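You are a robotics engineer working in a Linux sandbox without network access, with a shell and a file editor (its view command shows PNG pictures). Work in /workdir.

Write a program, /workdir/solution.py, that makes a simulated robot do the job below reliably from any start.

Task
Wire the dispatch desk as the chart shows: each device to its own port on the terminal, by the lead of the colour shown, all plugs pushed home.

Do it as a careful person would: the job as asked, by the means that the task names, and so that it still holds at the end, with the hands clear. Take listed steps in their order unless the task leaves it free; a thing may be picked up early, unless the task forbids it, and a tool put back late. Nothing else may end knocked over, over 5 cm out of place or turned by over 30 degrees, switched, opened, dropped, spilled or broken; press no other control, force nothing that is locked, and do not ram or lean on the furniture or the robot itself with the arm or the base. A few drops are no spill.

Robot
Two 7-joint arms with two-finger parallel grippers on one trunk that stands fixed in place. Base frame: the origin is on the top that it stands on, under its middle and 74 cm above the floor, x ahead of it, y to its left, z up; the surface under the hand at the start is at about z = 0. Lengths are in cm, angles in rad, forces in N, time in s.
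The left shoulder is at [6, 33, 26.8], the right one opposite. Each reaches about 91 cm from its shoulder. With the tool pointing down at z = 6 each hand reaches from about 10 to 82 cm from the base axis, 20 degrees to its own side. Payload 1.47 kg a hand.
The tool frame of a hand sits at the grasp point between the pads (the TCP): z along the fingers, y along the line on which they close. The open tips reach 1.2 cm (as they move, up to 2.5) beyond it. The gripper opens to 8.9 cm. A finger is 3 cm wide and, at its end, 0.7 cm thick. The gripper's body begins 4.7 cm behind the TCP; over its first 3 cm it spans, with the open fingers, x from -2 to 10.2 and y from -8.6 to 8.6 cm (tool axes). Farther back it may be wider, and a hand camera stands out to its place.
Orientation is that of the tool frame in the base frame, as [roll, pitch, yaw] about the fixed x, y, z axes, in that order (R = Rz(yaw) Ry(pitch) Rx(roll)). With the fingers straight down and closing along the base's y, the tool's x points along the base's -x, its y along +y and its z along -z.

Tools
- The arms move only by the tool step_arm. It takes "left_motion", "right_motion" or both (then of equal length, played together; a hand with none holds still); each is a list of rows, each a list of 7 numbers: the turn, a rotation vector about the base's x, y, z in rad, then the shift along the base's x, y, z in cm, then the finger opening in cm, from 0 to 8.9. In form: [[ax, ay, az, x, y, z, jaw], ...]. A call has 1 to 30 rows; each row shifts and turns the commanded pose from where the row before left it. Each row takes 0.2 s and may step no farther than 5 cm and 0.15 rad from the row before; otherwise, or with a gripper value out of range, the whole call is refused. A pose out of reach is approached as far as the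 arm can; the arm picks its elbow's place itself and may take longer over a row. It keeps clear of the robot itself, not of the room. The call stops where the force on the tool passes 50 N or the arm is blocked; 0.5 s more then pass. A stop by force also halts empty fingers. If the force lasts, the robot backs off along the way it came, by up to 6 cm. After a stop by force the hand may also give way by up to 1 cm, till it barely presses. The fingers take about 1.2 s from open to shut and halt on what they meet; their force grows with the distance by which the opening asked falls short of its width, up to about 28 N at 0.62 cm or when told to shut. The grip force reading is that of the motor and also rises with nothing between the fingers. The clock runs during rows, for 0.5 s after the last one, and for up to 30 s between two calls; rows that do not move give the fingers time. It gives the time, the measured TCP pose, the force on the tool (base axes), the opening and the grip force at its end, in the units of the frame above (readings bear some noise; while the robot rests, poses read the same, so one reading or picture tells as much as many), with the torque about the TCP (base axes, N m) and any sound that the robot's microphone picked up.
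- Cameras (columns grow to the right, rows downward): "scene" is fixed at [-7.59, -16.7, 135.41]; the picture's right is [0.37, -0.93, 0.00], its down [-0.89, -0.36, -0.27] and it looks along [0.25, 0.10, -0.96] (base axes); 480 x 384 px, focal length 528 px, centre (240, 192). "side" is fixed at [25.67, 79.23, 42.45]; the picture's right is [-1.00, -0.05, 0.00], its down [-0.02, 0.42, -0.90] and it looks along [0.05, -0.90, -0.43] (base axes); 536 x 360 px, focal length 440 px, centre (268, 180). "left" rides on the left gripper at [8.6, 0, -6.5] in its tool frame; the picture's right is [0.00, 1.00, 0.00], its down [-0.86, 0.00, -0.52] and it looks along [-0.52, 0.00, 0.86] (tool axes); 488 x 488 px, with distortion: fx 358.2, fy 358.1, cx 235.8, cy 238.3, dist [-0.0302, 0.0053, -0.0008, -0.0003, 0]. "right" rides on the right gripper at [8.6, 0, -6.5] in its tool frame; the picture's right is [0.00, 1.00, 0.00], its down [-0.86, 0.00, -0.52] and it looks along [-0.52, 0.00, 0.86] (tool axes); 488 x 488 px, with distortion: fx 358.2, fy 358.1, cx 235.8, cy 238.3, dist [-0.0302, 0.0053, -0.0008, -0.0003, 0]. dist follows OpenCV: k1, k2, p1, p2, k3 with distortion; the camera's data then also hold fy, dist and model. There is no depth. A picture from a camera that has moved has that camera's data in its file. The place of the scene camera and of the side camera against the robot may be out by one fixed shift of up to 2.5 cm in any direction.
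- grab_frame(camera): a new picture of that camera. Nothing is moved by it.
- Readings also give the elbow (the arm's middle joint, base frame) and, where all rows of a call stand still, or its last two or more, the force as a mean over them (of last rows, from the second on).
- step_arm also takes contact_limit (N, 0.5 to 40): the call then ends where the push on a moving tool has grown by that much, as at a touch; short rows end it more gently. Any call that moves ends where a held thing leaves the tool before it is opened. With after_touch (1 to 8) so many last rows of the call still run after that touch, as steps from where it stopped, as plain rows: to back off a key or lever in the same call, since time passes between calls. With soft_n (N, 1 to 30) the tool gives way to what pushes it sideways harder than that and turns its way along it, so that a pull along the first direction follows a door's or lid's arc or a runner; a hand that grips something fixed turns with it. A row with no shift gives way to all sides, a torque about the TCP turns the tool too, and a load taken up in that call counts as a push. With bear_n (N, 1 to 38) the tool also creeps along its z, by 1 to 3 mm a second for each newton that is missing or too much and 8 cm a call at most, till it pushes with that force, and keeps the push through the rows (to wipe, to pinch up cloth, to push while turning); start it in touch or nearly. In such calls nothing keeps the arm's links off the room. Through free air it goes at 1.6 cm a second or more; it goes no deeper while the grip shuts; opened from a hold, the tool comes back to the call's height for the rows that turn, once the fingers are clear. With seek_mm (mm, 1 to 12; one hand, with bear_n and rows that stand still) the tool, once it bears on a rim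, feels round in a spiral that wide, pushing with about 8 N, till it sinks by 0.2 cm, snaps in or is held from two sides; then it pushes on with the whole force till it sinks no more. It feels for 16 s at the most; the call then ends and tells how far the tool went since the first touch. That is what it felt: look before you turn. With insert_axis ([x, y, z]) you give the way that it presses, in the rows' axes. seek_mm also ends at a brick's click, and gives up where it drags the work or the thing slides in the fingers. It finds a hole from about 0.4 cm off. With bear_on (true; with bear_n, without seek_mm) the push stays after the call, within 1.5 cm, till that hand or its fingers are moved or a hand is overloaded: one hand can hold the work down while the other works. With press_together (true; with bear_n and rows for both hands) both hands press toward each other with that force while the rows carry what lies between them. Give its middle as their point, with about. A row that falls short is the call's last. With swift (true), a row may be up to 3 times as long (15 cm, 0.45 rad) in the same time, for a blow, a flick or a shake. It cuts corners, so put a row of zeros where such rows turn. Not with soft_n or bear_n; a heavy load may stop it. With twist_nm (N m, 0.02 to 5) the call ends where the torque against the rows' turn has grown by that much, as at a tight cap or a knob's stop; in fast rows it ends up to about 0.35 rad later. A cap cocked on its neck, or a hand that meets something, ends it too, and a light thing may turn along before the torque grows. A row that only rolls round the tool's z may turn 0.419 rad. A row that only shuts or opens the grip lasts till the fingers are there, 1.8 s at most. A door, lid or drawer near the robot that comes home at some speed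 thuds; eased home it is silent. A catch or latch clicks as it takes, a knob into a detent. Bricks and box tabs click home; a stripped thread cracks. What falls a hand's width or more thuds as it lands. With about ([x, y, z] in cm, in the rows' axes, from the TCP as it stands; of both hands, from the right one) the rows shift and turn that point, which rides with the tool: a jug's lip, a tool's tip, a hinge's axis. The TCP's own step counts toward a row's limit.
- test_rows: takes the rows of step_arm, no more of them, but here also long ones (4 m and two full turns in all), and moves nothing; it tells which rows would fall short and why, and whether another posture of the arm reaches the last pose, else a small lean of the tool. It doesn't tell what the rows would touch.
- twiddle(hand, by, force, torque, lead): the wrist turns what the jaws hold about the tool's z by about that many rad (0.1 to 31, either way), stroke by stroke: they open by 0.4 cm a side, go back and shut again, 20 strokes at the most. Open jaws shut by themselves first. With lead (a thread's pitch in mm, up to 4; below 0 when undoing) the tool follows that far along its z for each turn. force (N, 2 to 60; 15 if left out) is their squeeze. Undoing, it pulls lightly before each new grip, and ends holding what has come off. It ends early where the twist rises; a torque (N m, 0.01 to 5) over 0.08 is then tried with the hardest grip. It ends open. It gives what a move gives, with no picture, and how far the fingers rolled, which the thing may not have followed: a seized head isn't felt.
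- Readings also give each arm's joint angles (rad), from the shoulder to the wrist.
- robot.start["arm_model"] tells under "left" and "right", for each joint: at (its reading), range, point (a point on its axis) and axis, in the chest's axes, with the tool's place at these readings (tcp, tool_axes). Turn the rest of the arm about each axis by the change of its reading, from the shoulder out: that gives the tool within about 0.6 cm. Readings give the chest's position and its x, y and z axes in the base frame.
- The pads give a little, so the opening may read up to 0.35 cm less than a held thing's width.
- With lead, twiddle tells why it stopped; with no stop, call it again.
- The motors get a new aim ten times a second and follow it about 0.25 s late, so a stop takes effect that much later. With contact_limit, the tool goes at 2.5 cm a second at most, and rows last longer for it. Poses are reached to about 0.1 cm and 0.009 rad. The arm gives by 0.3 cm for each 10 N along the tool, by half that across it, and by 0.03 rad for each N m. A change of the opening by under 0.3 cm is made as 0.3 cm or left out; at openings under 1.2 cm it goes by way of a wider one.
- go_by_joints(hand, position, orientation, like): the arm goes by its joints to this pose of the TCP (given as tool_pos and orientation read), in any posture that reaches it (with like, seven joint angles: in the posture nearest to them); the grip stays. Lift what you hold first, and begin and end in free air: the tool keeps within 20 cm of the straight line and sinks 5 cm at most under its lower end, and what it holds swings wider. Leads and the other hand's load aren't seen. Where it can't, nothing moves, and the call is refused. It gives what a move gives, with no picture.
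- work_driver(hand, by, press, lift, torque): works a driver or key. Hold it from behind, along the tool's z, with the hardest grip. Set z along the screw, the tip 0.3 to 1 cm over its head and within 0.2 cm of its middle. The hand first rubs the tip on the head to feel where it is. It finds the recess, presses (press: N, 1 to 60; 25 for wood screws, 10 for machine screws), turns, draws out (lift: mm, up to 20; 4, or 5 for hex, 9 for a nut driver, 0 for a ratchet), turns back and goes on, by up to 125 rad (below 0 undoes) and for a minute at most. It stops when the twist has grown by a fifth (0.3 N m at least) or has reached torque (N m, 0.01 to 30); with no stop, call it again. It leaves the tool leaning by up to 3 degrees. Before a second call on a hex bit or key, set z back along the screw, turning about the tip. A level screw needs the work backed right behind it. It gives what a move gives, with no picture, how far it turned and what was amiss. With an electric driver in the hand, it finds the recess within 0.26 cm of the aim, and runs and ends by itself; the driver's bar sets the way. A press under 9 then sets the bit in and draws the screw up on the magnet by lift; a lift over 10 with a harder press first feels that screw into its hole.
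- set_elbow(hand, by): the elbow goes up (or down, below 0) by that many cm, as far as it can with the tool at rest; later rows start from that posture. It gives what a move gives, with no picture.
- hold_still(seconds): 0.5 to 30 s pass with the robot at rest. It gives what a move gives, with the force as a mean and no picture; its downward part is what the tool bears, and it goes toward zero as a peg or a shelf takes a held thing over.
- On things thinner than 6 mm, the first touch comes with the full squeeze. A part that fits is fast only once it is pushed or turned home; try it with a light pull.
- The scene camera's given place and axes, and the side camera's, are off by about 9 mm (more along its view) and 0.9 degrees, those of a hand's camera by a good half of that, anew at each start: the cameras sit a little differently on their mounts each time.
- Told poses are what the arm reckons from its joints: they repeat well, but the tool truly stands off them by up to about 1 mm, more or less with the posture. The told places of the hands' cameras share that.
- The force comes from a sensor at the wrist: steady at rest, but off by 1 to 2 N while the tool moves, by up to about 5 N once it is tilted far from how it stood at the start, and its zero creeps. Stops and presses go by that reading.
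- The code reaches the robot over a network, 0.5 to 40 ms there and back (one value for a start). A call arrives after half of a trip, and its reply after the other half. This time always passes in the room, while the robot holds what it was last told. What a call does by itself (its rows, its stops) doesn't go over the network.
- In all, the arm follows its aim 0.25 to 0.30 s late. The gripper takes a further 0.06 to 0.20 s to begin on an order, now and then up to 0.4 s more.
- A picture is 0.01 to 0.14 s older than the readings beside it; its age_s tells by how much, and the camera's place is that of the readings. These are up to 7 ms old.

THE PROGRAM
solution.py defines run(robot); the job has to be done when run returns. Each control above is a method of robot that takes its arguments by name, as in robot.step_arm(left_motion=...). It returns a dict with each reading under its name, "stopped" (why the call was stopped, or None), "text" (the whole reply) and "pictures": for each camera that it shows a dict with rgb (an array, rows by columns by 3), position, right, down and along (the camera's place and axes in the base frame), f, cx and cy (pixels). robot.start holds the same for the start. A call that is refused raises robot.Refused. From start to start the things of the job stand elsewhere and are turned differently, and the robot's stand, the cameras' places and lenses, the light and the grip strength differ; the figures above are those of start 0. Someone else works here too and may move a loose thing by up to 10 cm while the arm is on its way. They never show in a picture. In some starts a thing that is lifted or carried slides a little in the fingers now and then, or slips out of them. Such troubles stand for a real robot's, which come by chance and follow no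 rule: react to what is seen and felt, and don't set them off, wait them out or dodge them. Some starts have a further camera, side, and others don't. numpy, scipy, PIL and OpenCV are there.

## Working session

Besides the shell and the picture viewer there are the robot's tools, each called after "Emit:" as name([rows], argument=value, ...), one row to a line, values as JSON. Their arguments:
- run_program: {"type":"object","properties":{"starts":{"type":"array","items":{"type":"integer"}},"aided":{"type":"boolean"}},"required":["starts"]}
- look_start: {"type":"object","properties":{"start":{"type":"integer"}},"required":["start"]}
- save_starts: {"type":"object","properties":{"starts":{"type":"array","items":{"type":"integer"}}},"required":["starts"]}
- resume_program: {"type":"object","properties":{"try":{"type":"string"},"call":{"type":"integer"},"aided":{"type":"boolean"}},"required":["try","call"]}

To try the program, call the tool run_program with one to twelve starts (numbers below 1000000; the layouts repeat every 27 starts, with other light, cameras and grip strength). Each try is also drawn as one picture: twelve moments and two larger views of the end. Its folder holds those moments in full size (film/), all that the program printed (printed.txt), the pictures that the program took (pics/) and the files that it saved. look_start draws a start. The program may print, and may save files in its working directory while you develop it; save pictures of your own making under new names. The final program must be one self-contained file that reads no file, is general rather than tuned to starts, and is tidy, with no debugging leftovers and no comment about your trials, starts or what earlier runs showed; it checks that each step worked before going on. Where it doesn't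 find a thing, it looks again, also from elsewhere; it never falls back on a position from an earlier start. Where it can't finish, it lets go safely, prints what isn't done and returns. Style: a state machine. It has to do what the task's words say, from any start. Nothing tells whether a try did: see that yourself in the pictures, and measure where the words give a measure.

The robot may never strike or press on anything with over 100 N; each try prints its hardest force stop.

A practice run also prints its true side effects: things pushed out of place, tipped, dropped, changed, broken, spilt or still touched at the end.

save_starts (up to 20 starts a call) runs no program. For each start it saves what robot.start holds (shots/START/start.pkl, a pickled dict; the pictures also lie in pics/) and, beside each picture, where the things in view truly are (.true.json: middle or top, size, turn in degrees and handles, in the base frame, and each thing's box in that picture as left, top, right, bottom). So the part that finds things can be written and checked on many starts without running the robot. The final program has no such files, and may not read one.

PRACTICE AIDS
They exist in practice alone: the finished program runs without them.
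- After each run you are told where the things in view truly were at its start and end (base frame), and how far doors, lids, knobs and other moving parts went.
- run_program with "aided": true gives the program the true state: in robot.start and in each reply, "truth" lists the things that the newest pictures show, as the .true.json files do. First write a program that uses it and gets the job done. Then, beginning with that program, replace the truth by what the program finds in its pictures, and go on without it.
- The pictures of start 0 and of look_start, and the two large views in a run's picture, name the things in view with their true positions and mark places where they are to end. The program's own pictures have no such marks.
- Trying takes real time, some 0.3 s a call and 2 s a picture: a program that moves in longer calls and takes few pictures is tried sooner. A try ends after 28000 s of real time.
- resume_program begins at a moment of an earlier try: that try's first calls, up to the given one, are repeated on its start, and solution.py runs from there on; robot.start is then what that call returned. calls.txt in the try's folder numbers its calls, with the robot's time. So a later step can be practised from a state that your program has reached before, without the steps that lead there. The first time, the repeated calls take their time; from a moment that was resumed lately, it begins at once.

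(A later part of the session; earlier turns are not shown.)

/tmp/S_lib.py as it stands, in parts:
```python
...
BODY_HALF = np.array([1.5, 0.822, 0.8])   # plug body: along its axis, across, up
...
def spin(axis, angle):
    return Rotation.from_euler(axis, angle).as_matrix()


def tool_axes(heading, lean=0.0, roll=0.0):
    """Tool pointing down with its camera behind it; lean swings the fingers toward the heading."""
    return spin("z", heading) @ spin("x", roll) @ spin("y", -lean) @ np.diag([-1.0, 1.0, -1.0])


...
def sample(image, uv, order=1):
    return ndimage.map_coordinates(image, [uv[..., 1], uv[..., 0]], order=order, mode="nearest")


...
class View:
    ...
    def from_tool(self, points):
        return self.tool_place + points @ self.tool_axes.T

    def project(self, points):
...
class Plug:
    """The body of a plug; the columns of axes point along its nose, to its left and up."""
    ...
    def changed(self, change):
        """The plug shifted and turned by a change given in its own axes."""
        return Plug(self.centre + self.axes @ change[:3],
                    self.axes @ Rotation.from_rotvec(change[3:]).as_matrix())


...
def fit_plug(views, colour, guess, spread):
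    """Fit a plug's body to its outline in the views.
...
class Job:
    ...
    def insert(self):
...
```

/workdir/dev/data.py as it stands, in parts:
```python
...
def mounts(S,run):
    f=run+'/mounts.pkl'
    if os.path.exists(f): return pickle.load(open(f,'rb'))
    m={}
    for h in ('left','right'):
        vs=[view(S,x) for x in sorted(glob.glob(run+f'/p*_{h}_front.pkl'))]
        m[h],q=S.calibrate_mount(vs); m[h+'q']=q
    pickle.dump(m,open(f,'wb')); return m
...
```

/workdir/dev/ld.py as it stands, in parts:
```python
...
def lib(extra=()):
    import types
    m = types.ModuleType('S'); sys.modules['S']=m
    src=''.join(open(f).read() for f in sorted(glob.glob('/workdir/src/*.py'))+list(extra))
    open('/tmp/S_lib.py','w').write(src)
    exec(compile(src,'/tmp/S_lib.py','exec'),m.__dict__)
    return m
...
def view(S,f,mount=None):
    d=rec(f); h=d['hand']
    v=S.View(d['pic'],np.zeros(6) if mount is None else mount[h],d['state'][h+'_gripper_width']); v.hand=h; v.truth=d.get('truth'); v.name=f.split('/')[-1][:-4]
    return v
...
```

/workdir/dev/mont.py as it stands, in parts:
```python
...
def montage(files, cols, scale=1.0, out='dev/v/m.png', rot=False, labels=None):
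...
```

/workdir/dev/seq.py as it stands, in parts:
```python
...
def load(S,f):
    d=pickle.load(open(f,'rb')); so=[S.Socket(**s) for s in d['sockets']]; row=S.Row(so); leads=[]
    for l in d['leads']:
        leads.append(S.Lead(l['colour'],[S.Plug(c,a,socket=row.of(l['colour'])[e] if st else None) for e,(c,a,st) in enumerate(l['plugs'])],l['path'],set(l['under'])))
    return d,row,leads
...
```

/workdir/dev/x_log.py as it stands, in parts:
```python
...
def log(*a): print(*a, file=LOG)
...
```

```bash
cd /workdir && for f in dev/x_log.py dev/x_run.py dev/build.py dev/seq.py dev/lg.sh dev/fails.py dev/pics.py dev/t_plan.py dev/mk_hand.py dev/t_inhand.py dev/ed.py dev/ld.py dev/t_rod.py; do echo "#### $f"; cat $f; done; ls; ls runs | tail -30
```

```text
#### dev/x_log.py


# ---- development logging
import pickle, time
LOG = open('log.txt', 'w', buffering=1)
np.set_printoptions(precision=2, suppress=True, linewidth=200)
def log(*a): print(*a, file=LOG)
class Spy:
    def __init__(s, robot):
        s._r = robot; s.start = robot.start; s.Refused = robot.Refused; s.n = 0; s.last = robot.start; s.tag = ''; s.calls = 0
    def grab_frame(s, camera):
        r = s._r.grab_frame(camera=camera); s.calls += 1
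        pic = dict(r['pictures'][camera])
        name = f'p{s.n:03d}_{camera}{"_" + s.tag if s.tag else ""}'; s.n += 1
        rgb = pic.pop('rgb'); pic['png'] = cv2.imencode('.png', np.asarray(rgb)[..., ::-1])[1]
        pickle.dump(dict(pic=pic, state={k: v for k, v in s.last.items() if k not in ('pictures', 'truth')}, truth=r.get('truth')), open(name + '.pkl', 'wb'))
        log('   pic', name)
        return r
    def test_rows(s, **kw):
        s.calls += 1
        s.tested = 'refused'; r = s._r.test_rows(**kw); s.tested = r['text']
        return r
    def __getattr__(s, name):
        f = getattr(s._r, name)
        def call(**kw):
            t = time.time(); l = s.last = f(**kw); s.calls += 1
            hands = [h for h in HANDS if h + '_motion' in kw or kw.get('hand') == h]
            opts = {k: v for k, v in kw.items() if 'motion' not in k}
            for h in hands:
                ax = Rotation.from_euler('xyz', l[h + '_orientation']).as_matrix()
                hd, rl, dp = Rotation.from_matrix(ax @ tool_axes(0.0).T).as_euler('ZXY', degrees=True)
                log(f"   #{s.calls} [{l['clock']}] {name if name != 'step_arm' else ''}{h[0]} {l[h+'_tool_pos']} h{hd:.1f} l{-dp:.1f} r{rl:.1f} F{l[h+'_ft_force']} w{l[h+'_gripper_width']} q{np.round(l[h+'_joint angles'],1).tolist()} {opts or ''} {l['stopped'] or ''} ({time.time()-t:.0f}s)")
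            extra = [t for t in l['text'].split('\n') if t.strip() and not t.startswith(('clock', 'left_', 'right_', 'chest', 'left joints', 'right joints'))]
            if extra: log('       ', extra)
            return l
        return call
#### dev/x_run.py


import copy, traceback
def _wrap(name):
    f = getattr(Job, name)
    def g(self):
        spy = self.rig.robot; spy.tag = name; t = time.time()
        log(f'== {name}')
        out = f(self) if name != 'look' or time.time() - T0 < CAP else State.FINISH
        if name == 'survey':
            pickle.dump(dict(self.rig.mount), open('mounts.pkl', 'wb')); log('   sockets', [s.place.round(2).tolist() for s in self.row.sockets] if self.row else None)
        if name == 'look':
            log('   leads', [(l.colour, round(float(l.length), 1), l.loose_ends, l.under or '', [round(float(p.quality), 2) for p in l.plugs]) for l in self.leads])
        if name == 'plan' and out == State.APPROACH:
            m = self.move
            tag = f"{m.lead.colour[0]}{'I' if m.socket else 'p' if m.plug else 'c'}{m.hand[0].upper()}"
            log(f'   MOVE {self.rounds[State.PLAN]} {tag} cost {m.cost:.2f} way {(m.way * [1, 1, 57.3]).round(0).tolist()} style {({k: round(float(v), 2) for k, v in m.style.items()})} clock {spy.last["clock"]} real {time.time() - T0:.0f} call {spy.calls}')
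            SEQ.append(tag)
            plain = lambda l: dict(colour=l.colour, path=l.path, under=l.under, plugs=[(p.centre, p.axes, p.socket is not None) for p in l.plugs])
            pickle.dump(dict(sockets=[dict(vars(s)) for s in self.row.sockets], leads=[plain(l) for l in self.leads], pic=spy.n, tag=tag, colour=m.lead.colour, way=m.way, shape=m.shape, cost=m.cost), open(f'm{self.rounds[State.PLAN]:02d}.pkl', 'wb'))
        EXPECT = dict(approach=['grip'], grip=['carry'], carry=['aim', 'put_down'], aim=['insert'], insert=['release'], check=['check', 'finish', 'look'], look=['plan'], plan=['approach'], survey=['chart'], chart=['look'], press=[])
        if name in EXPECT and out.value not in EXPECT[name]: SEQ.append(f'!{name}>{out.value}')
        elif name == 'insert' and not self.move.socket.snapped: SEQ.append('!nosnap')
        elif name == 'carry' and self.move.socket and out.value != 'aim': SEQ.append('!stop')
        return out
    setattr(Job, name, g)
CAP = 3600; SEQ = []; T0 = time.time()
for _s in State: _wrap(_s.value)
_fit = fit_plug
def fit_plug(views, colour, guess, spread):
    p = _fit(views, colour, guess, spread)
    if len(views) == 1:
        log('   fit', colour, 'q%.2f' % p.quality, p.centre, 'd', (p.centre - guess.centre) @ guess.axes, np.degrees(Rotation.from_matrix(guess.axes.T @ p.axes).as_rotvec()))
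    return p
_reaches = Rig.reaches
def reaches(self, hand, path):
    ok = _reaches(self, hand, path)
    if not ok: log('   refused', hand, [(p * [1, 1, 1, 57.3, 57.3, 57.3]).round().astype(int).tolist() for p in path[-7:]], self.robot.tested[:300])
    return ok
Rig.reaches = reaches
def run(robot):
    spy = Spy(robot)
    try:
        Job(spy).run()
    except Exception:
        log(traceback.format_exc()); print(traceback.format_exc()[-400:])
    print(' '.join(SEQ), 'clock %.0f real %.0f' % (spy.last['clock'], time.time() - T0))
#### dev/build.py
"""build.py [extra files...]: concatenates src/*.py and the given dev files into solution.py"""
import sys, glob
files = sorted(glob.glob('/workdir/src/*.py')) + sys.argv[1:]
open('/workdir/solution.py', 'w').write(''.join(open(f).read() for f in files))
#### dev/seq.py
"""seq.py run first last [cols] [scale]: desk pictures before each move with the plan drawn on them"""
import sys,re; sys.path.insert(0,'/workdir/dev')
from data import *
def load(S,f):
    d=pickle.load(open(f,'rb')); so=[S.Socket(**s) for s in d['sockets']]; row=S.Row(so); leads=[]
    for l in d['leads']:
        leads.append(S.Lead(l['colour'],[S.Plug(c,a,socket=row.of(l['colour'])[e] if st else None) for e,(c,a,st) in enumerate(l['plugs'])],l['path'],set(l['under'])))
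    return d,row,leads
def looks(S,run,pic,n=6):
    m=pickle.load(open(run+'/mounts.pkl','rb'))
    fs=[f for f in sorted(glob.glob(run+'/p*_look.pkl')) if int(re.search(r'/p(\d+)_',f).group(1))<pic]
    fs.sort(key=lambda f:int(re.search(r'/p(\d+)_',f).group(1)))
    return [view(S,f,m) for f in fs[-n:]]
def desk(S,run,k,res=0.2,marks=True):
    d,row,leads=load(S,f'{run}/m{k:02d}.pkl'); im,px=draw_desk(S,looks(S,run,d['pic']),[],row.middle,res)
    if marks:
        cv2.polylines(im,[np.array([px(p) for p in d['way']])],False,(255,0,255),1); cv2.circle(im,px(d['way'][0]),7,(255,0,255),1)
        for p in d['shape']: cv2.circle(im,px(p),1,(0,0,0),-1)
    miss=''.join(c[0] for c in S.COLOURS if c not in [l.colour for l in leads])
    return im[5:,20:-20],f"{k} {d['tag']} {d['cost']:.1f} {'-'+miss if miss else ''}"
if __name__=='__main__':
    S=lib(); run='/workdir/runs/'+sys.argv[1]; ks=[k for k in range(int(sys.argv[2]),int(sys.argv[3])+1) if os.path.exists(f'{run}/m{k:02d}.pkl')]
    res=float(sys.argv[5]) if len(sys.argv)>5 else 0.2
    ims,labs=zip(*[desk(S,run,k,res) for k in ks]); montage([i.copy() for i in ims],int(sys.argv[4]) if len(sys.argv)>4 else 3,1.0,'/workdir/dev/v/m.png',labels=labs)
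#### dev/lg.sh
#!/bin/bash
# lg.sh run move lines [skip]
f=/workdir/runs/$1/log.txt; n=$(grep -n "MOVE $2 " $f | cut -d: -f1)
sed -n "$n,\$p" $f | grep -v "pic p" | grep -v "^        \[.stopped in row [0-9]* (.* hand): the force on the tool changed" | grep -v refused | sed "s/ q\[[^]]*\]//; s/{.contact_limit.*}/CL/; s/, 'insert_axis.*}/}/; s/stopped in row \([0-9]*\) ([a-z]* hand): /STOP\1 /; s/the force on the tool changed by.*/touch/; s/  ([0-9]*s)$//; s/ style.*//; s/^ *//" | head -$3 | tail -n +${4:-1} | cut -c1-${W:-140}
#### dev/fails.py
"""fails.py runprefix kind: log excerpts of moves in which a state ended unexpectedly"""
import sys,glob,re
kind=sys.argv[2]
def clean(l):
    l=re.sub(r' q\[[^]]*\]','',l); l=re.sub(r"\{'contact_limit': ([0-9.]+)\}",r'CL\1',l); l=re.sub(r"\{'hand'.*?\]\}",'',l); l=re.sub(r", 'insert_axis.*?\}",'}',l)
    l=re.sub(r'stopped in row (\d+) \(\w+ hand\): ',r'STOP\1 ',l); l=re.sub(r'the force on the tool changed by.*','touch',l); l=re.sub(r' +\(\d+s\)$','',l); l=re.sub(r' clock \d.*','',l); l=re.sub(r'#\d+ \[[0-9.]+\] ','',l)
    return l.strip()[:int(sys.argv[3]) if len(sys.argv)>3 else 170]
for f in sorted(glob.glob(f'/workdir/runs/{sys.argv[1]}*/log.txt')):
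    for blk in open(f).read().split('   MOVE ')[1:]:
        states=re.findall(r'^== (\w+)',blk,re.M); seq=' '.join(states)
        if re.search(kind,seq):
            lines=blk.split('\n== look')[0].split('\n')
            print('##',f.split('/')[-2],clean(lines[0]))
            for l in lines[1:]:
                if l.startswith('== release'): 
                    if 'press' not in kind: break
                if 'pic p' in l: print('  ',l.strip()[4:]); continue
                if l.startswith('==') or "['stopped in row" in l: continue
                print('  ',clean(l))
#### dev/pics.py
"""pics.py cols scale [crop=x0,y0,x1,y1] run:num ... : montage of logged pictures"""
import sys,os; sys.path.insert(0,'/workdir/dev')
from ld import *
a=sys.argv[1:]; cols=int(a[0]); scale=float(a[1]); a=a[2:]; crop=None
if a[0].startswith('crop='): crop=list(map(int,a[0][5:].split(','))); a=a[1:]
ims=[];labs=[]
for s in a:
    r,ns=s.split(':')
    for n in ns.split(','):
        f=glob.glob(f'/workdir/runs/{r}/p{int(n):03d}_*.pkl')[0]; im=bgr(f)[::-1,::-1]
        if crop: im=im[crop[1]:crop[3],crop[0]:crop[2]]
        im=np.clip((im-float(os.environ.get("LO",0)))*float(os.environ.get("GAIN",1)),0,255).astype(np.uint8)
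        ims.append(np.ascontiguousarray(im)); labs.append(r.split('start')[1]+' '+f.split('/')[-1][1:-4])
montage(ims,cols,scale,'/workdir/dev/v/m.png',labels=labs)
#### dev/t_plan.py
import sys,time; sys.path.insert(0,'dev')
from data import *
S=lib(); np.set_printoptions(precision=1,suppress=True,linewidth=200)
LAY=pickle.load(open('dev/lay.pkl','rb'))
def plot(row,leads,mv=None,res=0.3):
    im=np.full((int(44/res),int(130/res),3),90,np.uint8); px=lambda p:(int((row.middle+65-p[1])/res),int((43-p[0])/res))
    cv2.rectangle(im,px((39,row.span[1])),px((43,row.span[0])),(160,160,160),-1)
    for f,r in S.FEET: cv2.circle(im,px(f),int(r/res),(200,200,200),1)
    for l in sorted(leads,key=lambda l:-len(l.under)):
        cv2.polylines(im,[np.array([px(p) for p in l.path])],False,COL[l.colour],1,cv2.LINE_AA)
        for p in l.plugs: cv2.line(im,px(p.centre-1.2*p.axes[:,0]),px(p.centre+1.2*p.axes[:,0]),COL[l.colour],4)
    if mv is not None:
        cv2.polylines(im,[np.array([px(p) for p in mv.way])],False,(255,0,255),1)
        cv2.polylines(im,[np.array([px(p) for p in mv.shape])],False,(0,0,0),1)
    return im
def apply(row,leads,mv):
    l=mv.lead; sh=mv.shape.copy(); plugs=[]
    for e in (0,1):
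        d=sh[0]-sh[1] if e==0 else sh[-1]-sh[-2]
        p=l.plugs[e] if l.plugs[e].socket else S.Plug(np.r_[sh[-e],0.8],S.spin('z',np.arctan2(d[1],d[0])),1.0)
        if mv.socket is row.of(l.colour)[e]:
            p=S.seated_plug(mv.socket); w=np.clip(1-np.abs(np.arange(13)-12*e)/7,0,1); sh+=w[:,None]*(p.centre[:2]-sh[-e])
        plugs.append(p)
    path=S.resampled(sh,0.25); run=.25*np.arange(len(path)); h=np.full(len(path),.2)
    for p,d in zip(plugs,(run,run[::-1])): h=np.maximum(h,p.centre[2]*np.exp(-(d/10)**2))
    l.plugs=plugs; l.path=np.c_[path,h]
    for o in leads:
        if o is l: continue
        cross=S.cKDTree(o.path[:,:2]).query(path)[0].min()<0.4
        if not cross: l.under.discard(o.colour); o.under.discard(l.colour)
        elif o.colour not in l.under: o.under.add(l.colour)
if __name__=='__main__':
    ims=[]
    for i in map(int,sys.argv[1:]):
        row,leads=LAY[i]; out=[]; t=time.time()
        for k in range(18):
            ms=S.Planner(row,leads,[]).moves()
            if not ms: break
            m=ms[0]; out.append(f"{m.lead.colour[0]}{'I' if m.socket else 'p' if m.plug else 'c'}{m.hand[0].upper()}{m.cost:.1f}")
            ims.append(plot(row,leads,m)); apply(row,leads,m)
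        ims.append(plot(row,leads)); print(i,' '.join(out),'%.0fs'%(time.time()-t))
    montage(ims[:40],4,1.0,'dev/v/m.png',labels=range(99))
#### dev/mk_hand.py
"""collects in-hand pictures with the plug's place in the tool as the following snap tells it"""
import sys,re; sys.path.insert(0,'/workdir/dev')
from ld import *
S=lib(); cases=[]
POSE=r'[lr] \[([-\d.]+), ([-\d.]+), ([-\d.]+)\] h([-\d.]+) l([-\d.]+) r([-\d.]+)'
def pose(l):
    v=np.array(list(map(float,re.search(POSE,l).groups()))); v[3:]=np.radians(v[3:]); return v
for f in sorted(glob.glob('/workdir/runs/01[14-9]_*/log.txt')+glob.glob('/workdir/runs/0[2-9]?_*/log.txt')):
    run=f[:-8]
    if not glob.glob(run+'/mounts.pkl'): continue
    for blk in open(f).read().split('   MOVE ')[1:]:
        blk=blk.split('== look')[0].split('== check')[0]
        if '== aim' not in blk: continue
        colour={c[0]:c for c in S.COLOURS}[blk.split()[1][0]]
        gp=pose([l for l in blk.split('== carry')[0].split('\n') if re.search(POSE,l)][-1])
        fit0=re.search(r'fit \w+ q[\d.]+ \[([^\]]*)\] d \[([^\]]*)\] \[([^\]]*)\]',blk.split('== grip')[0])
        c0=np.array(fit0.group(1).split(),float); ax=S.tool_axes(*gp[3:])
        aims=blk.split('== aim')[1:]
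        lean0=pose([l for l in aims[0].split('\n') if re.search(POSE,l)][0])[4]
        truth=None
        if 'heard: snap' in aims[-1]:
            e=pose([l for l in aims[-1].split('== release')[1].split('\n') if re.search(POSE,l)][0])
            truth=(np.array([37.47,e[1],3.4])-e[:3])@S.tool_axes(*e[3:])
        for k,a in enumerate(aims):
            pic=re.search(r'pic (\S+)',a).group(1)
            cases.append(dict(file=f'{run}/{pic}.pkl',run=run,colour=colour,guess=(c0-gp[:3])@ax,desk=(np.r_[c0[:2],0.8]-gp[:3])@ax,z0=c0[2],lean=lean0,truth=truth,last=k==len(aims)-1,first=k==0))
pickle.dump(cases,open('/workdir/dev/hand.pkl','wb')); print(len(cases),sum(c['truth'] is not None for c in cases))
#### dev/t_inhand.py
import sys; sys.path.insert(0,'/workdir/dev')
from ld import *
S=lib(); np.set_printoptions(precision=2,suppress=True,linewidth=200)
cases=pickle.load(open('/workdir/dev/hand.pkl','rb')); R={}
A=S.tool_axes(0.0,np.radians(12))
for c in cases:
    if c['truth'] is None or not c['last']: continue
    v=view(S,c['file'],pickle.load(open(c['run']+'/mounts.pkl','rb')))
    guess=S.Plug(v.from_tool(c['guess']*[1,0,1]),v.tool_axes@S.tool_axes(0.0,c['lean']).T)
    s=S.fit_plug([v],c['colour'],guess,(0.3,0.02,0.25,0.01,0.08,0.02))
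    est=(s.centre-v.tool_place)@v.tool_axes; ax=v.tool_axes.T@s.axes
    R.setdefault(c['colour'],[]).append(np.r_[(A@(c['guess']-c['truth']))[[0,2]],(A@(est-c['truth']))[[0,2]],np.degrees(c['lean']),np.degrees(np.arctan2(ax[2,0],-ax[0,0])),s.quality,c['z0'],(A@c['truth'])[[0,2]]])
for k,r in R.items(): r=np.array(r); print(k,len(r),'med',np.median(r,0),'sd',r.std(0))
print(np.array(R['white']))
#### dev/ed.py
def sub(path, *pairs):
    path='/workdir/'+path; s=open(path).read()
    for a,b in pairs:
        if isinstance(a,tuple):
            i=s.index(a[0]); j=s.index(a[1],i) if a[1] else len(s); s=s[:i]+b+s[j:]
        else:
            assert a in s,(path,a); s=s.replace(a,b)
    open(path,'w').write(s)
#### dev/ld.py
import sys, glob, pickle, numpy as np, cv2, importlib.util
sys.path.insert(0,'/workdir/dev')
from mont import montage
def lib(extra=()):
    import types
    m = types.ModuleType('S'); sys.modules['S']=m
    src=''.join(open(f).read() for f in sorted(glob.glob('/workdir/src/*.py'))+list(extra))
    open('/tmp/S_lib.py','w').write(src)
    exec(compile(src,'/tmp/S_lib.py','exec'),m.__dict__)
    return m
def rec(f):
    d=pickle.load(open(f,'rb')); p=d['pic']
    if 'png' in p: p['rgb']=cv2.imdecode(p['png'],1)[...,::-1].copy()
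    d['hand']='left' if '_left' in f else 'right' if '_right' in f else None
    return d
def bgr(f): return rec(f)['pic']['rgb'][...,::-1].copy()
def view(S,f,mount=None):
    d=rec(f); h=d['hand']
    v=S.View(d['pic'],np.zeros(6) if mount is None else mount[h],d['state'][h+'_gripper_width']); v.hand=h; v.truth=d.get('truth'); v.name=f.split('/')[-1][:-4]
    return v
def show(files,cols=4,scale=0.75,out='/workdir/dev/v/m.png'):
    montage([bgr(f) for f in files],cols,scale,out,rot=True,labels=[f.split('/')[-1][:-4] for f in files])
#### dev/t_rod.py
import sys; sys.path.insert(0,'dev')
from seq import *
S=lib(); cases=[]
for run in sys.argv[1:]:
    L=open(run+'/log.txt').read().split('MOVE ')[1:]
    for k in range(1,min(len(L),16)):
        if not os.path.exists(f'{run}/m{k+1:02d}.pkl'): continue
        d,row,leads=load(S,f'{run}/m{k:02d}.pkl'); d2,row2,leads2=load(S,f'{run}/m{k+1:02d}.pkl')
        a=[l for l in leads if l.colour==d['colour']][0]; b=[l for l in leads2 if l.colour==d['colour']]
        if not b or b[0].done or '== carry' not in L[k-1] or abs(a.length-b[0].length)>2: continue
        if d['tag'][1]=='I' and len(b[0].seated_ends)==len(a.seated_ends): continue
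        n=S.resampled(a.path[:,:2],count=13); way=d['way']; held=int(np.linalg.norm(n-way[0,:2],axis=1).argmin())
        if d['tag'][1]=='I': way=np.vstack([way,way[-1]+[S.AIM_GAP,0,0]])
        cases.append((n,held,S.refined(way[None]-[0,0,way[0,2]],10),[e*12 for e in a.seated_ends],S.resampled(b[0].path[:,:2],count=13),d['tag']))
print(len(cases))
for B in (500,1000,2000,4000):
    out=[]
    for P in (10,16,25,40):
        S.STIFFNESS=B; S.PLUG_DRAG=P
        e=[np.linalg.norm(S.dragged(n,h,t,s)[0,-1]-o,axis=1) for n,h,t,s,o,_ in cases]
        out.append('%.2f/%.2f'%(np.mean(e),np.mean([max(x[0],x[-1]) for x in e])))
    print(B,out)
dev
pics
runs
shots
solution.py
src
start0
007_start81
008_start0
009_start1
009_start10
009_start11
009_start12
009_start2
009_start3
009_start4
009_start5
009_start6
009_start7
009_start8
009_start9
010_start0
010_start6
011_start10
011_start11
011_start3
011_start9
012_start0
013_start0
014_start13
014_start14
014_start15
014_start16
014_start17
014_start30
014_start36
014_start38
```

```bash
cd /workdir && cat dev/data.py dev/mont.py && python3 dev/t_inhand.py && python3 - <<'E'
import pickle
cs=pickle.load(open('dev/hand.pkl','rb'))
print([(c['run'].split('/')[-1], c['file'].split('/')[-1][:4], c['truth'] is not None, c['last']) for c in cs if c['colour']=='white'])
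E
```

```text
import sys,os; sys.path.insert(0,'/workdir/dev')
from ld import *
def mounts(S,run):
    f=run+'/mounts.pkl'
    if os.path.exists(f): return pickle.load(open(f,'rb'))
    m={}
    for h in ('left','right'):
        vs=[view(S,x) for x in sorted(glob.glob(run+f'/p*_{h}_front.pkl'))]
        m[h],q=S.calibrate_mount(vs); m[h+'q']=q
    pickle.dump(m,open(f,'wb')); return m
def views(S,run,tag):
    m=mounts(S,run)
    return [view(S,x,m) for x in sorted(glob.glob(run+f'/p*_{tag}.pkl'))]
RUNS=['/workdir/runs/008_start0']+[f'/workdir/runs/009_start{i}' for i in range(1,13)]
import json
NOSE=dict(yellow=1.3,white=1.0,red=.9,green=.9,blue=.9)
def true_plugs(things,col):
    out=[]
    for t in things:
        if t['name']==col+' plug':
            h=np.radians(t['yaw']+90); out.append((np.array(t['centre'])+(1-NOSE[col])/2*np.array([np.cos(h),np.sin(h),0]),h,t))
    return out
COL=dict(red=(0,0,255),yellow=(0,220,255),green=(0,200,0),blue=(255,80,0),white=(255,255,255))
def draw_desk(S,vs,leads,y0,res=0.1):
    Y,X=np.meshgrid(np.arange(y0+62,y0-62,-res),np.arange(44,2,-res)); P=np.stack([X,Y,np.full_like(Y,.3)],-1)
    best=np.full(Y.shape,1e9); im=np.zeros(Y.shape+(3,),np.uint8)
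    for v in vs:
        d=np.where(v.warp(v.clear_of_fingers(),P)>0,np.abs(Y-v.place[1]),1e9); k=d<best; best[k]=d[k]; im[k]=v.warp(v.rgb,P)[k]
    im=im[...,::-1].copy(); px=lambda p:(int((y0+62-p[1])/res),int((44-p[0])/res))
    for l in leads:
        if l is None: continue
        for p in l.path[::6]: cv2.circle(im,px(p),1,(0,0,0),-1)
        for p in l.plugs: cv2.arrowedLine(im,px(p.centre),px(p.centre+4*p.axes[:,0]),(255,0,255),1,tipLength=.3)
    return im,px
import sys, cv2, numpy as np
def montage(files, cols, scale=1.0, out='dev/v/m.png', rot=False, labels=None):
    ims=[]
    for i,f in enumerate(files):
        im=cv2.imread(f) if isinstance(f,str) else f
        if rot: im=im[::-1,::-1].copy()
        im=cv2.resize(im,None,fx=scale,fy=scale,interpolation=cv2.INTER_CUBIC if scale>1 else cv2.INTER_AREA)
        if labels: cv2.putText(im,str(labels[i]),(4,16),0,0.55,(0,255,255),2)
        ims.append(im)
    h=max(i.shape[0] for i in ims); w=max(i.shape[1] for i in ims)
    rows=(len(ims)+cols-1)//cols
    M=np.zeros((rows*h,cols*w,3),np.uint8)
    for k,im in enumerate(ims):
        r,c=divmod(k,cols); M[r*h:r*h+im.shape[0],c*w:c*w+im.shape[1]]=im
    cv2.imwrite(out,M)
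white 24 med [-0.1   0.19 -0.1   0.28 15.45 14.32  0.74  1.    1.17 -2.04] sd [0.18 0.13 0.31 0.25 2.19 3.54 0.16 0.1  0.19 0.16]
blue 23 med [-0.05  0.14 -0.03  0.07 14.5  13.17  0.92  0.93  1.1  -2.03] sd [0.23 0.16 0.23 0.1  1.8  1.88 0.06 0.08 0.22 0.17]
green 20 med [ 0.01  0.11  0.03  0.04 15.35 13.59  0.79  0.94  1.1  -2.05] sd [0.15 0.12 0.18 0.11 1.53 1.56 0.09 0.06 0.19 0.16]
red 21 med [-0.09  0.14  0.03  0.03 14.3  12.84  0.89  0.91  1.17 -2.04] sd [0.16 0.11 0.14 0.09 2.54 2.22 0.07 0.1  0.18 0.12]
yellow 23 med [-0.06  0.14  0.03  0.02 14.7  12.76  0.94  0.93  1.15 -2.02] sd [0.13 0.1  0.11 0.07 1.92 1.4  0.07 0.09 0.15 0.18]
[[-0.08  0.14 -0.05  0.07 15.   12.27  0.9   0.91  1.1  -2.06]
 [-0.05  0.25 -0.24  0.19 15.9  14.44  0.88  1.05  1.17 -2.03]
 [-0.02  0.15  0.05  0.01 16.4  12.69  0.77  0.96  1.1  -1.97]
 [-0.14  0.32  0.37  0.56 15.5  18.15  0.47  1.08  1.08 -2.03]
 [-0.1   0.38  0.07  0.76 17.8  19.62  0.64  1.21  1.14 -2.19]
 [-0.15  0.09  0.41  0.5  14.1  14.48  0.42  0.92  1.19 -1.93]
 [-0.2   0.25 -0.4   0.62 14.2  10.39  0.56  0.96  1.28 -2.05]
 [ 0.02  0.08  0.48  0.5  13.3  16.69  0.44  0.9   1.01 -1.99]
 [ 0.62  0.05  0.73 -0.11 13.9  12.09  0.93  0.96  0.43 -2.23]
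 [ 0.14 -0.01  0.04 -0.02 14.7  14.13  0.73  0.96  0.94 -1.83]
 [ 0.1  -0.06  0.57  0.36 14.3  17.23  0.51  0.91  0.97 -1.84]
 [-0.07  0.23 -0.22  0.19 15.4  13.53  0.75  0.95  1.16 -2.07]
 [-0.09  0.11  0.19  0.43 15.7  17.22  0.52  1.01  1.16 -1.87]
 [-0.36  0.31 -0.36  0.32 15.4  12.84  0.88  1.02  1.39 -2.12]
 [-0.1   0.2  -0.27  0.16 20.6  18.54  0.74  1.12  1.17 -2.22]
 [-0.17  0.25 -0.16  0.14 16.7  14.21  0.88  1.07  1.24 -2.32]
 [-0.03  0.15 -0.16  0.57 14.9   9.92  0.63  0.9   1.22 -2.41]
 [-0.23  0.42 -0.19  0.23 18.2  16.56  0.73  1.16  1.32 -2.06]
 [-0.11  0.18 -0.16  0.06 16.2  13.65  0.87  0.99  1.17 -1.94]
 [-0.22  0.47 -0.4   0.45 23.1  25.88  0.84  1.28  1.31 -2.39]
 [-0.23  0.39  0.06  0.76 14.4  19.34  0.51  1.03  1.39 -2.14]
 [-0.04  0.09 -0.24  0.15 14.   14.1   0.74  0.88  1.09 -2.01]
 [-0.25  0.14  0.06  0.61 17.2  20.    0.5   1.08  1.32 -1.87]
 [-0.14  0.23 -0.26  0.12 16.4  12.7   0.86  1.05  1.33 -2.02]]
[('011_start10', 'p018', True, True), ('011_start10', 'p042', True, True), ('011_start11', 'p025', True, True), ('011_start11', 'p144', True, True), ('011_start3', 'p026', True, True), ('011_start3', 'p140', True, True), ('011_start9', 'p038', True, True), ('011_start9', 'p046', True, True), ('014_start13', 'p018', True, True), ('014_start13', 'p041', True, False), ('014_start13', 'p042', True, True), ('014_start14', 'p041', True, True), ('014_start14', 'p087', True, True), ('014_start15', 'p076', True, True), ('014_start15', 'p099', True, True), ('014_start16', 'p068', True, True), ('014_start16', 'p123', True, True), ('014_start17', 'p047', True, True), ('014_start17', 'p102', True, True), ('014_start30', 'p117', True, True), ('014_start30', 'p140', False, False), ('014_start30', 'p141', False, True), ('014_start30', 'p149', False, True), ('014_start30',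 'p157', False, True), ('014_start30', 'p165', True, True), ('014_start36', 'p025', True, False), ('014_start36', 'p026', True, True), ('014_start36', 'p072', True, True), ('014_start38', 'p054', False, True), ('014_start38', 'p071', False, False), ('014_start38', 'p072', False, False), ('014_start38', 'p073', False, True), ('014_start38', 'p081', True, True), ('014_start38', 'p105', True, True)]
```

```bash
cd /workdir && cat > dev/t_white.py <<'E'
import sys; sys.path.insert(0,'/workdir/dev')
from ld import *
S=lib(); cases=[c for c in pickle.load(open('/workdir/dev/hand.pkl','rb')) if c['colour']=='white' and c['truth'] is not None and c['last']]
ims=[]
for c in cases[:int(sys.argv[1])]:
    v=view(S,c['file'],pickle.load(open(c['run']+'/mounts.pkl','rb')))
    uv=v.project(v.from_tool(np.array([0,0,1.5]))).astype(int)
    im=v.rgb[uv[1]-100:uv[1]+70,uv[0]-70:uv[0]+70,::-1][::-1,::-1]
    ims.append(np.ascontiguousarray(im))
montage(ims,6,2.0,'/workdir/dev/v/m.png',labels=range(99))
E
python3 dev/t_white.py 18
```

```text
(no output)
```

View /workdir/dev/v/m.png

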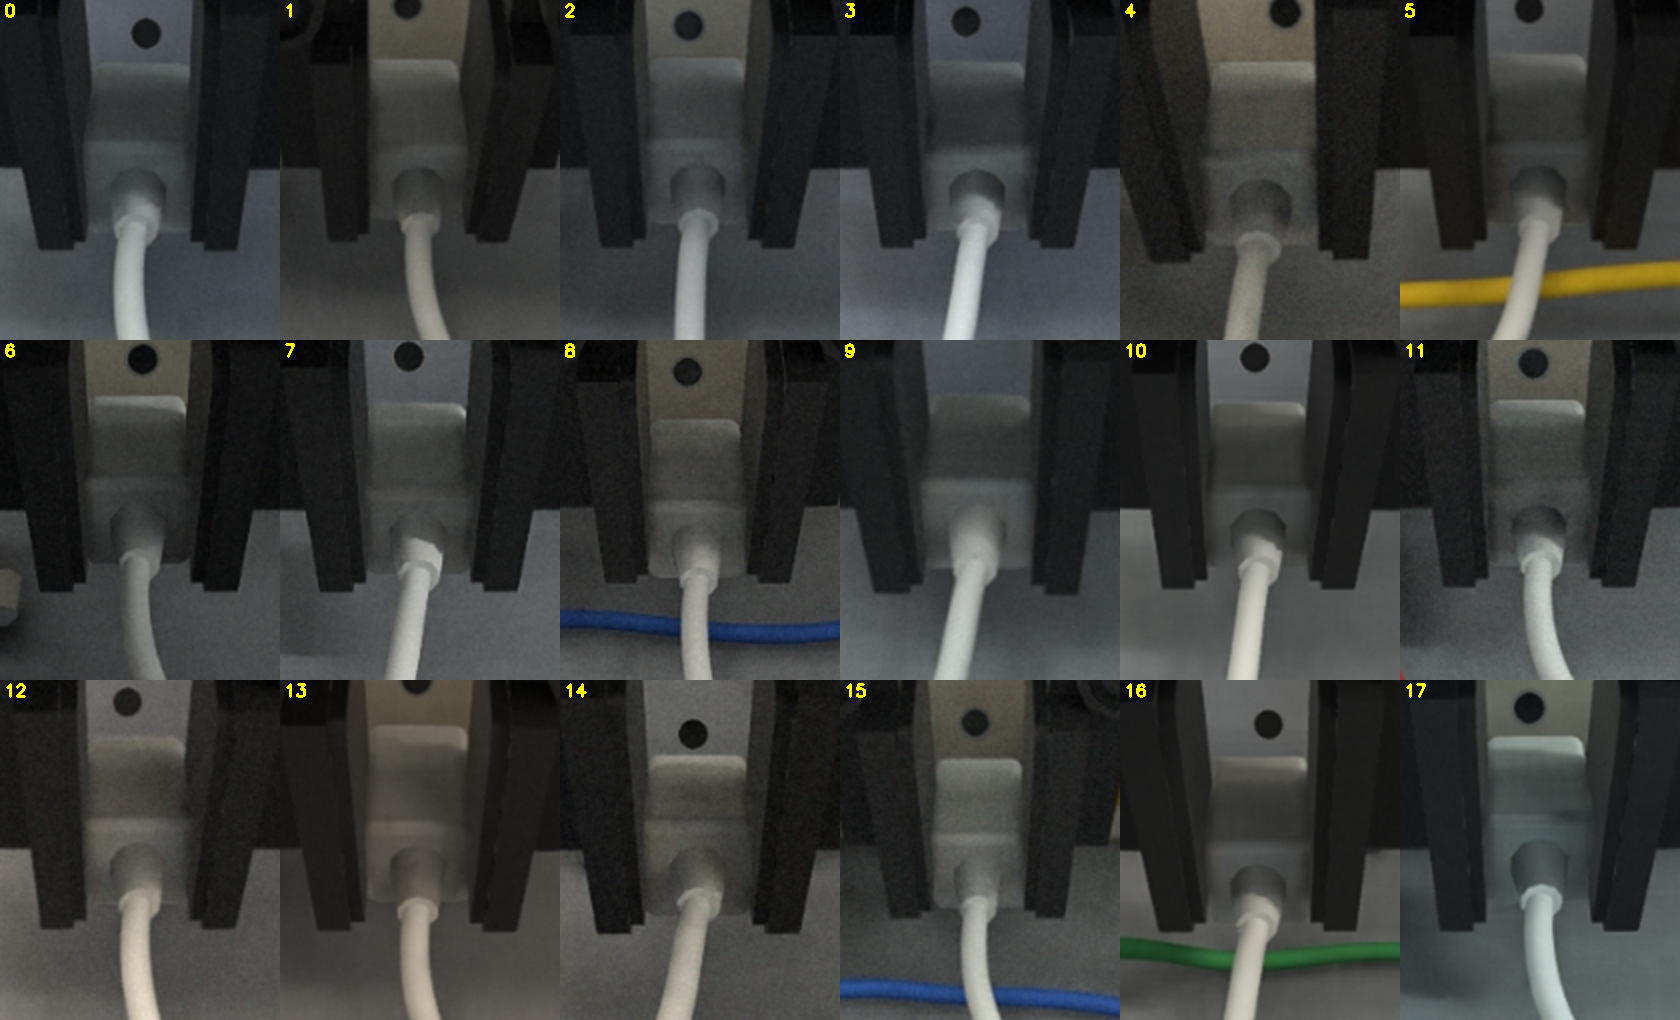

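```bash
cd /workdir && cat > dev/t_inhand2.py <<'E'
import sys; sys.path.insert(0,'/workdir/dev')
from ld import *
S=lib(); np.set_printoptions(precision=2,suppress=True,linewidth=200)
from scipy.spatial.transform import Rotation
cases=pickle.load(open('/workdir/dev/hand.pkl','rb'))
A=S.tool_axes(0.0,np.radians(12))
def held(view, guess, sat=0.08, w=0.12, gap=1.5, spread=(0.3,0.25,0.09), ret=False):
    shade=np.log(cv2.GaussianBlur(view.rgb.astype(np.float32),(0,0),0.7)+10)
    trials=np.stack(np.meshgrid(np.arange(-3,3.1,.25),np.arange(-3,3.1,.125),np.arange(-3,3.1,.25)),-1).reshape(-1,3)
    al,up,pitch=(trials*spread).T
    score=-w*np.sum(np.log1p(trials**2/2),1); parts=[]
    for x,z in ((1.39,0.78),(-1.44,0.74),(-1.43,-0.75)):
        pts=np.stack([al+x*np.cos(pitch)+z*np.sin(pitch),0*al,up+z*np.cos(pitch)-x*np.sin(pitch)],1)[:,None]+np.outer([-.65,-.58,-.5,-.43,.43,.5,.58,.65],[0,1,0])
        uv=view.project(guess.centre+pts@guess.axes.T)
        d=np.linalg.norm([np.mean(S.sample(shade[...,k],uv+[0,gap])-S.sample(shade[...,k],uv-[0,gap]),1) for k in range(3)],axis=0)
        parts.append(d/(d+sat))
    score=score+np.sum(parts,0); b=score.argmax()
    p=guess.changed(np.array([al[b],0,up[b],0,pitch[b],0])); p.quality=np.mean([q[b] for q in parts]); return p
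data=[]
for c in cases:
    if c['truth'] is None or not c['last']: continue
    data.append((c,view(S,c['file'],pickle.load(open(c['run']+'/mounts.pkl','rb')))))
def test(**kw):
    R={}
    for c,v in data:
        centre=c['guess']*[1,0,1]-A.T@[0,0,0.14]; lean=c['lean']-np.radians(2)
        guess=S.Plug(v.from_tool(centre),v.tool_axes@S.tool_axes(0.0,lean).T)
        s=held(v,guess,**kw); est=(s.centre-v.tool_place)@v.tool_axes; ax=v.tool_axes.T@s.axes
        R.setdefault(c['colour'],[]).append(np.r_[(A@(centre-c['truth']))[[0,2]],(A@(est-c['truth']))[[0,2]],np.degrees(lean),np.degrees(np.arctan2(ax[2,0],-ax[0,0])),s.quality])
    print(kw)
    for k,r in R.items(): r=np.array(r); print('  %-7s'%k,len(r),'med',np.median(r,0),'sd',r.std(0),'max z',np.abs(r[:,3]).max().round(2))
    return R
R=test(); print(np.array(R['white']))
test(w=0.25); test(sat=0.2); test(sat=0.04)
E
time python3 dev/t_inhand2.py
```

```text
{}
  white   24 med [-0.1   0.05 -0.12  0.09 13.45 13.39  0.75] sd [0.18 0.13 0.19 0.1  2.19 1.97 0.05] max z 0.26
  blue    23 med [-0.05 -0.   -0.03  0.06 12.5  13.68  0.86] sd [0.23 0.16 0.21 0.13 1.8  2.2  0.02] max z 0.36
  green   20 med [ 0.01 -0.03  0.04  0.02 13.35 14.24  0.86] sd [0.15 0.12 0.15 0.09 1.53 1.03 0.02] max z 0.18
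  red     21 med [-0.09 -0.    0.03  0.06 12.3  13.58  0.87] sd [0.16 0.11 0.15 0.09 2.54 2.42 0.02] max z 0.17
  yellow  23 med [-0.06 -0.    0.01  0.05 12.7  14.47  0.85] sd [0.13 0.1  0.15 0.1  1.92 1.76 0.02] max z 0.28
[[-0.08 -0.   -0.08 -0.04 13.   18.16  0.74]
 [-0.05  0.11 -0.2   0.15 13.9  13.9   0.72]
 [-0.02  0.01 -0.17  0.14 14.4  14.4   0.75]
 [-0.14  0.18 -0.21  0.15 13.5  12.21  0.77]
 [-0.1   0.24 -0.03  0.05 15.8  13.22  0.78]
 [-0.15 -0.05  0.   -0.02 12.1  12.1   0.76]
 [-0.2   0.11 -0.12  0.14 12.2  13.49  0.84]
 [ 0.02 -0.06 -0.06  0.04 11.3  12.59  0.76]
 [ 0.62 -0.09  0.62 -0.03 11.9  13.19  0.82]
 [ 0.14 -0.15  0.21 -0.12 12.7  12.7   0.77]
 [ 0.1  -0.2   0.1  -0.1  12.3  12.3   0.68]
 [-0.07  0.09  0.15  0.02 13.4  12.11  0.72]
 [-0.09 -0.03 -0.1  -0.13 13.7  17.57  0.72]
 [-0.36  0.17 -0.28  0.26 13.4  12.11  0.75]
 [-0.1   0.06 -0.1   0.1  18.6  18.6   0.8 ]
 [-0.17  0.11 -0.17  0.14 14.7  14.7   0.84]
 [-0.03  0.01  0.04  0.11 12.9  11.61  0.75]
 [-0.23  0.28 -0.23  0.25 16.2  14.91  0.67]
 [-0.11  0.04 -0.18  0.07 14.2  14.2   0.72]
 [-0.22  0.33 -0.24  0.17 21.1  14.65  0.77]
 [-0.23  0.25 -0.16  0.16 12.4  14.98  0.65]
 [-0.04 -0.05 -0.11  0.08 12.   13.29  0.72]
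 [-0.25 -0.   -0.32  0.12 15.2  16.49  0.77]
 [-0.14  0.09 -0.14  0.03 14.4  11.82  0.66]]
{'w': 0.25}
  white   24 med [-0.1   0.05 -0.12  0.1  13.45 13.44  0.75] sd [0.18 0.13 0.19 0.09 2.19 1.68 0.05] max z 0.26
  blue    23 med [-0.05 -0.   -0.03  0.08 12.5  13.68  0.86] sd [0.23 0.16 0.22 0.13 1.8  1.88 0.02] max z 0.36
  green   20 med [ 0.01 -0.03  0.06  0.02 13.35 14.04  0.86] sd [0.15 0.12 0.16 0.1  1.53 1.1  0.02] max z 0.16
  red     21 med [-0.09 -0.   -0.02  0.08 12.3  13.58  0.87] sd [0.16 0.11 0.17 0.1  2.54 2.55 0.02] max z 0.17
  yellow  23 med [-0.06 -0.   -0.01  0.05 12.7  13.69  0.85] sd [0.13 0.1  0.15 0.09 1.92 1.68 0.02] max z 0.25
{'sat': 0.2}
  white   24 med [-0.1   0.05 -0.12  0.09 13.45 13.69  0.55] sd [0.18 0.13 0.18 0.1  2.19 1.92 0.06] max z 0.26
  blue    23 med [-0.05 -0.    0.03  0.03 12.5  13.68  0.72] sd [0.23 0.16 0.2  0.12 1.8  2.25 0.02] max z 0.36
  green   20 med [ 0.01 -0.03  0.04  0.02 13.35 14.24  0.72] sd [0.15 0.12 0.17 0.1  1.53 1.03 0.03] max z 0.18
  red     21 med [-0.09 -0.   -0.02  0.08 12.3  13.68  0.74] sd [0.16 0.11 0.16 0.09 2.54 2.4  0.04] max z 0.17
  yellow  23 med [-0.06 -0.    0.02  0.05 12.7  14.48  0.71] sd [0.13 0.1  0.15 0.09 1.92 2.68 0.03] max z 0.28
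{'sat': 0.04}
  white   24 med [-0.1   0.05 -0.12  0.1  13.45 13.39  0.86] sd [0.18 0.13 0.19 0.1  2.19 1.97 0.04] max z 0.26
  blue    23 med [-0.05 -0.   -0.03  0.08 12.5  13.68  0.92] sd [0.23 0.16 0.22 0.13 1.8  1.95 0.01] max z 0.36
  green   20 med [ 0.01 -0.03  0.06  0.02 13.35 14.04  0.92] sd [0.15 0.12 0.16 0.1  1.53 1.1  0.01] max z 0.18
  red     21 med [-0.09 -0.   -0.02  0.11 12.3  13.58  0.93] sd [0.16 0.11 0.16 0.09 2.54 2.42 0.01] max z 0.17
  yellow  23 med [-0.06 -0.    0.01  0.05 12.7  13.69  0.92] sd [0.13 0.1  0.15 0.09 1.92 1.77 0.01] max z 0.25
real	1m59.540s
user	1m47.921s
sys	0m4.718s
```

```bash
cd /workdir && cat > dev/t_inhand3.py <<'E'
exec(open('/workdir/dev/t_inhand2.py').read().split('def test')[0].replace('np.arange(-3,3.1,.25),np.arange(-3,3.1,.125),np.arange(-3,3.1,.25)','np.arange(-3,3.1,.5),np.arange(-3,3.1,.15),np.arange(-3,3.1,.5)'))
rng=np.random.default_rng(1); R={}
for c,v in data:
  for k in range(3):
    d=rng.normal(0,1,3)*[0.35,0.3,0.12]
    centre=c['truth']*[1,0,1]+A.T@[d[0],0,d[1]]; lean=np.radians(13)+d[2]
    guess=S.Plug(v.from_tool(centre),v.tool_axes@S.tool_axes(0.0,lean).T)
    out=[]
    for s in (held(v,guess,w=0.12),held(v,guess,w=0.06),S.fit_plug([v],c['colour'],guess,(0.3,0.02,0.25,0.01,0.08,0.02))):
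        est=(s.centre-v.tool_place)@v.tool_axes; ax=v.tool_axes.T@s.axes
        out+=[(A@(est-c['truth']))[2],np.degrees(np.arctan2(ax[2,0],-ax[0,0]))-13]
    R.setdefault(c['colour'],[]).append(out)
for k,r in R.items(): r=np.array(r); print('  %-7s'%k,len(r),'med',np.median(r,0),'sd',r.std(0),'share>0.4',(np.abs(r[:,::2])>0.4).mean(0))
E
time python3 dev/t_inhand3.py
```

```text
  white   72 med [0.08 0.77 0.06 1.1  0.12 0.  ] sd [0.32 7.45 0.31 7.25 0.22 7.83] share>0.4 [0.1  0.08 0.15]
  blue    69 med [ 0.05  0.5   0.06  0.58  0.06 -0.15] sd [0.19 3.07 0.17 2.78 0.11 3.07] share>0.4 [0.04 0.03 0.01]
  green   60 med [0.02 1.13 0.02 1.23 0.01 0.21] sd [0.19 6.5  0.17 6.36 0.12 3.73] share>0.4 [0.07 0.02 0.  ]
  red     63 med [ 0.01  0.7   0.01  0.6   0.   -0.75] sd [0.19 2.92 0.17 2.83 0.11 4.77] share>0.4 [0.06 0.05 0.02]
  yellow  69 med [ 0.03  0.93  0.03  1.26  0.   -0.29] sd [0.25 3.91 0.25 3.99 0.12 2.51] share>0.4 [0.12 0.12 0.01]
real	0m56.681s
user	0m51.759s
sys	0m3.422s
```

```bash
cd /workdir && cat > dev/t_pre.py <<'E'
import sys,re; sys.path.insert(0,'/workdir/dev')
from ld import *
S=lib(); np.set_printoptions(precision=2,suppress=True,linewidth=200); cases=[]
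for f in sorted(glob.glob('/workdir/runs/014_*/log.txt')):
    run=f[:-8]; m=pickle.load(open(run+'/mounts.pkl','rb'))
    for blk in open(f).read().split('   MOVE ')[1:]:
        if blk.split()[1][1]!='I' or '== grip' not in blk: continue
        colour={c[0]:c for c in S.COLOURS}[blk.split()[1][0]]; part=blk.split('== grip')[0]
        c0=np.array(re.search(r'fit \w+ q[\d.]+ \[([^\]]*)\]',part).group(1).split(),float)
        h=float(re.search(r' h([-\d.]+) ',part).group(1)); pic=re.search(r'pic (\S+)',part).group(1)
        cases.append((view(S,f'{run}/{pic}.pkl',m),colour,S.Plug(np.r_[c0[:2],0.82],S.spin('z',np.radians(h)))))
print(len(cases))
hand=[c for c in pickle.load(open('/workdir/dev/hand.pkl','rb')) if c['truth'] is not None and c['last'] and c['colour']!='white']
hv=[view(S,c['file'],pickle.load(open(c['run']+'/mounts.pkl','rb'))) for c in hand]; A=S.tool_axes(0.0,np.radians(12))
for w,l in ((0.822,1.5),(0.835,1.5),(0.85,1.5),(0.835,1.52),(0.85,1.53)):
    S.BODY_HALF[1]=w; S.BODY_HALF[0]=l; r=[]
    for v,c,g in cases:
        p=S.fit_plug([v],c,g,(0.35,0.35,0.1,0.02,0.06,0.08)); r.append([p.centre[2],np.degrees(p.axes[2,0]),p.quality,(p.centre-g.centre)@g.axes[:,0]])
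    e=[]
    for c,v in zip(hand,hv):
        guess=S.Plug(v.from_tool(c['guess']*[1,0,1]-A.T@[0,0,.12]),v.tool_axes@S.tool_axes(0.0,c['lean']-.03).T)
        s=S.fit_plug([v],c['colour'],guess,(0.3,0.02,0.25,0.01,0.08,0.02)); ax=v.tool_axes.T@s.axes
        e.append(np.r_[(A@((s.centre-v.tool_place)@v.tool_axes-c['truth']))[[0,2]],np.degrees(np.arctan2(ax[2,0],-ax[0,0])),s.quality])
    print(w,l,np.median(r,0),np.std(r,0),'hand',np.median(e,0),np.std(e,0))
E
time python3 dev/t_pre.py
```

```text
96
0.822 1.5 [ 0.94 -2.92  1.   -0.01] [0.11 2.37 0.12 0.07] hand [ 0.03  0.02 12.77  0.9 ] [0.18 0.1  2.22 0.09]
0.835 1.5 [ 0.85 -1.73  1.    0.08] [0.1  2.1  0.11 0.08] hand [ 0.15 -0.05 11.69  0.9 ] [0.18 0.1  2.28 0.09]
0.85 1.5 [0.71 0.   1.   0.18] [0.09 2.31 0.14 0.09] hand [ 0.28 -0.13 10.7   0.91] [0.19 0.1  2.2  0.09]
0.835 1.52 [ 0.83 -3.24  1.    0.09] [0.09 2.37 0.11 0.07] hand [ 0.16 -0.05 12.33  0.9 ] [0.18 0.1  2.27 0.09]
0.85 1.53 [ 0.69 -2.42  1.    0.2 ] [0.09 2.3  0.13 0.09] hand [ 0.3  -0.14 11.65  0.92] [0.18 0.1  2.17 0.09]
real	0m42.697s
user	0m40.186s
sys	0m2.442s
```

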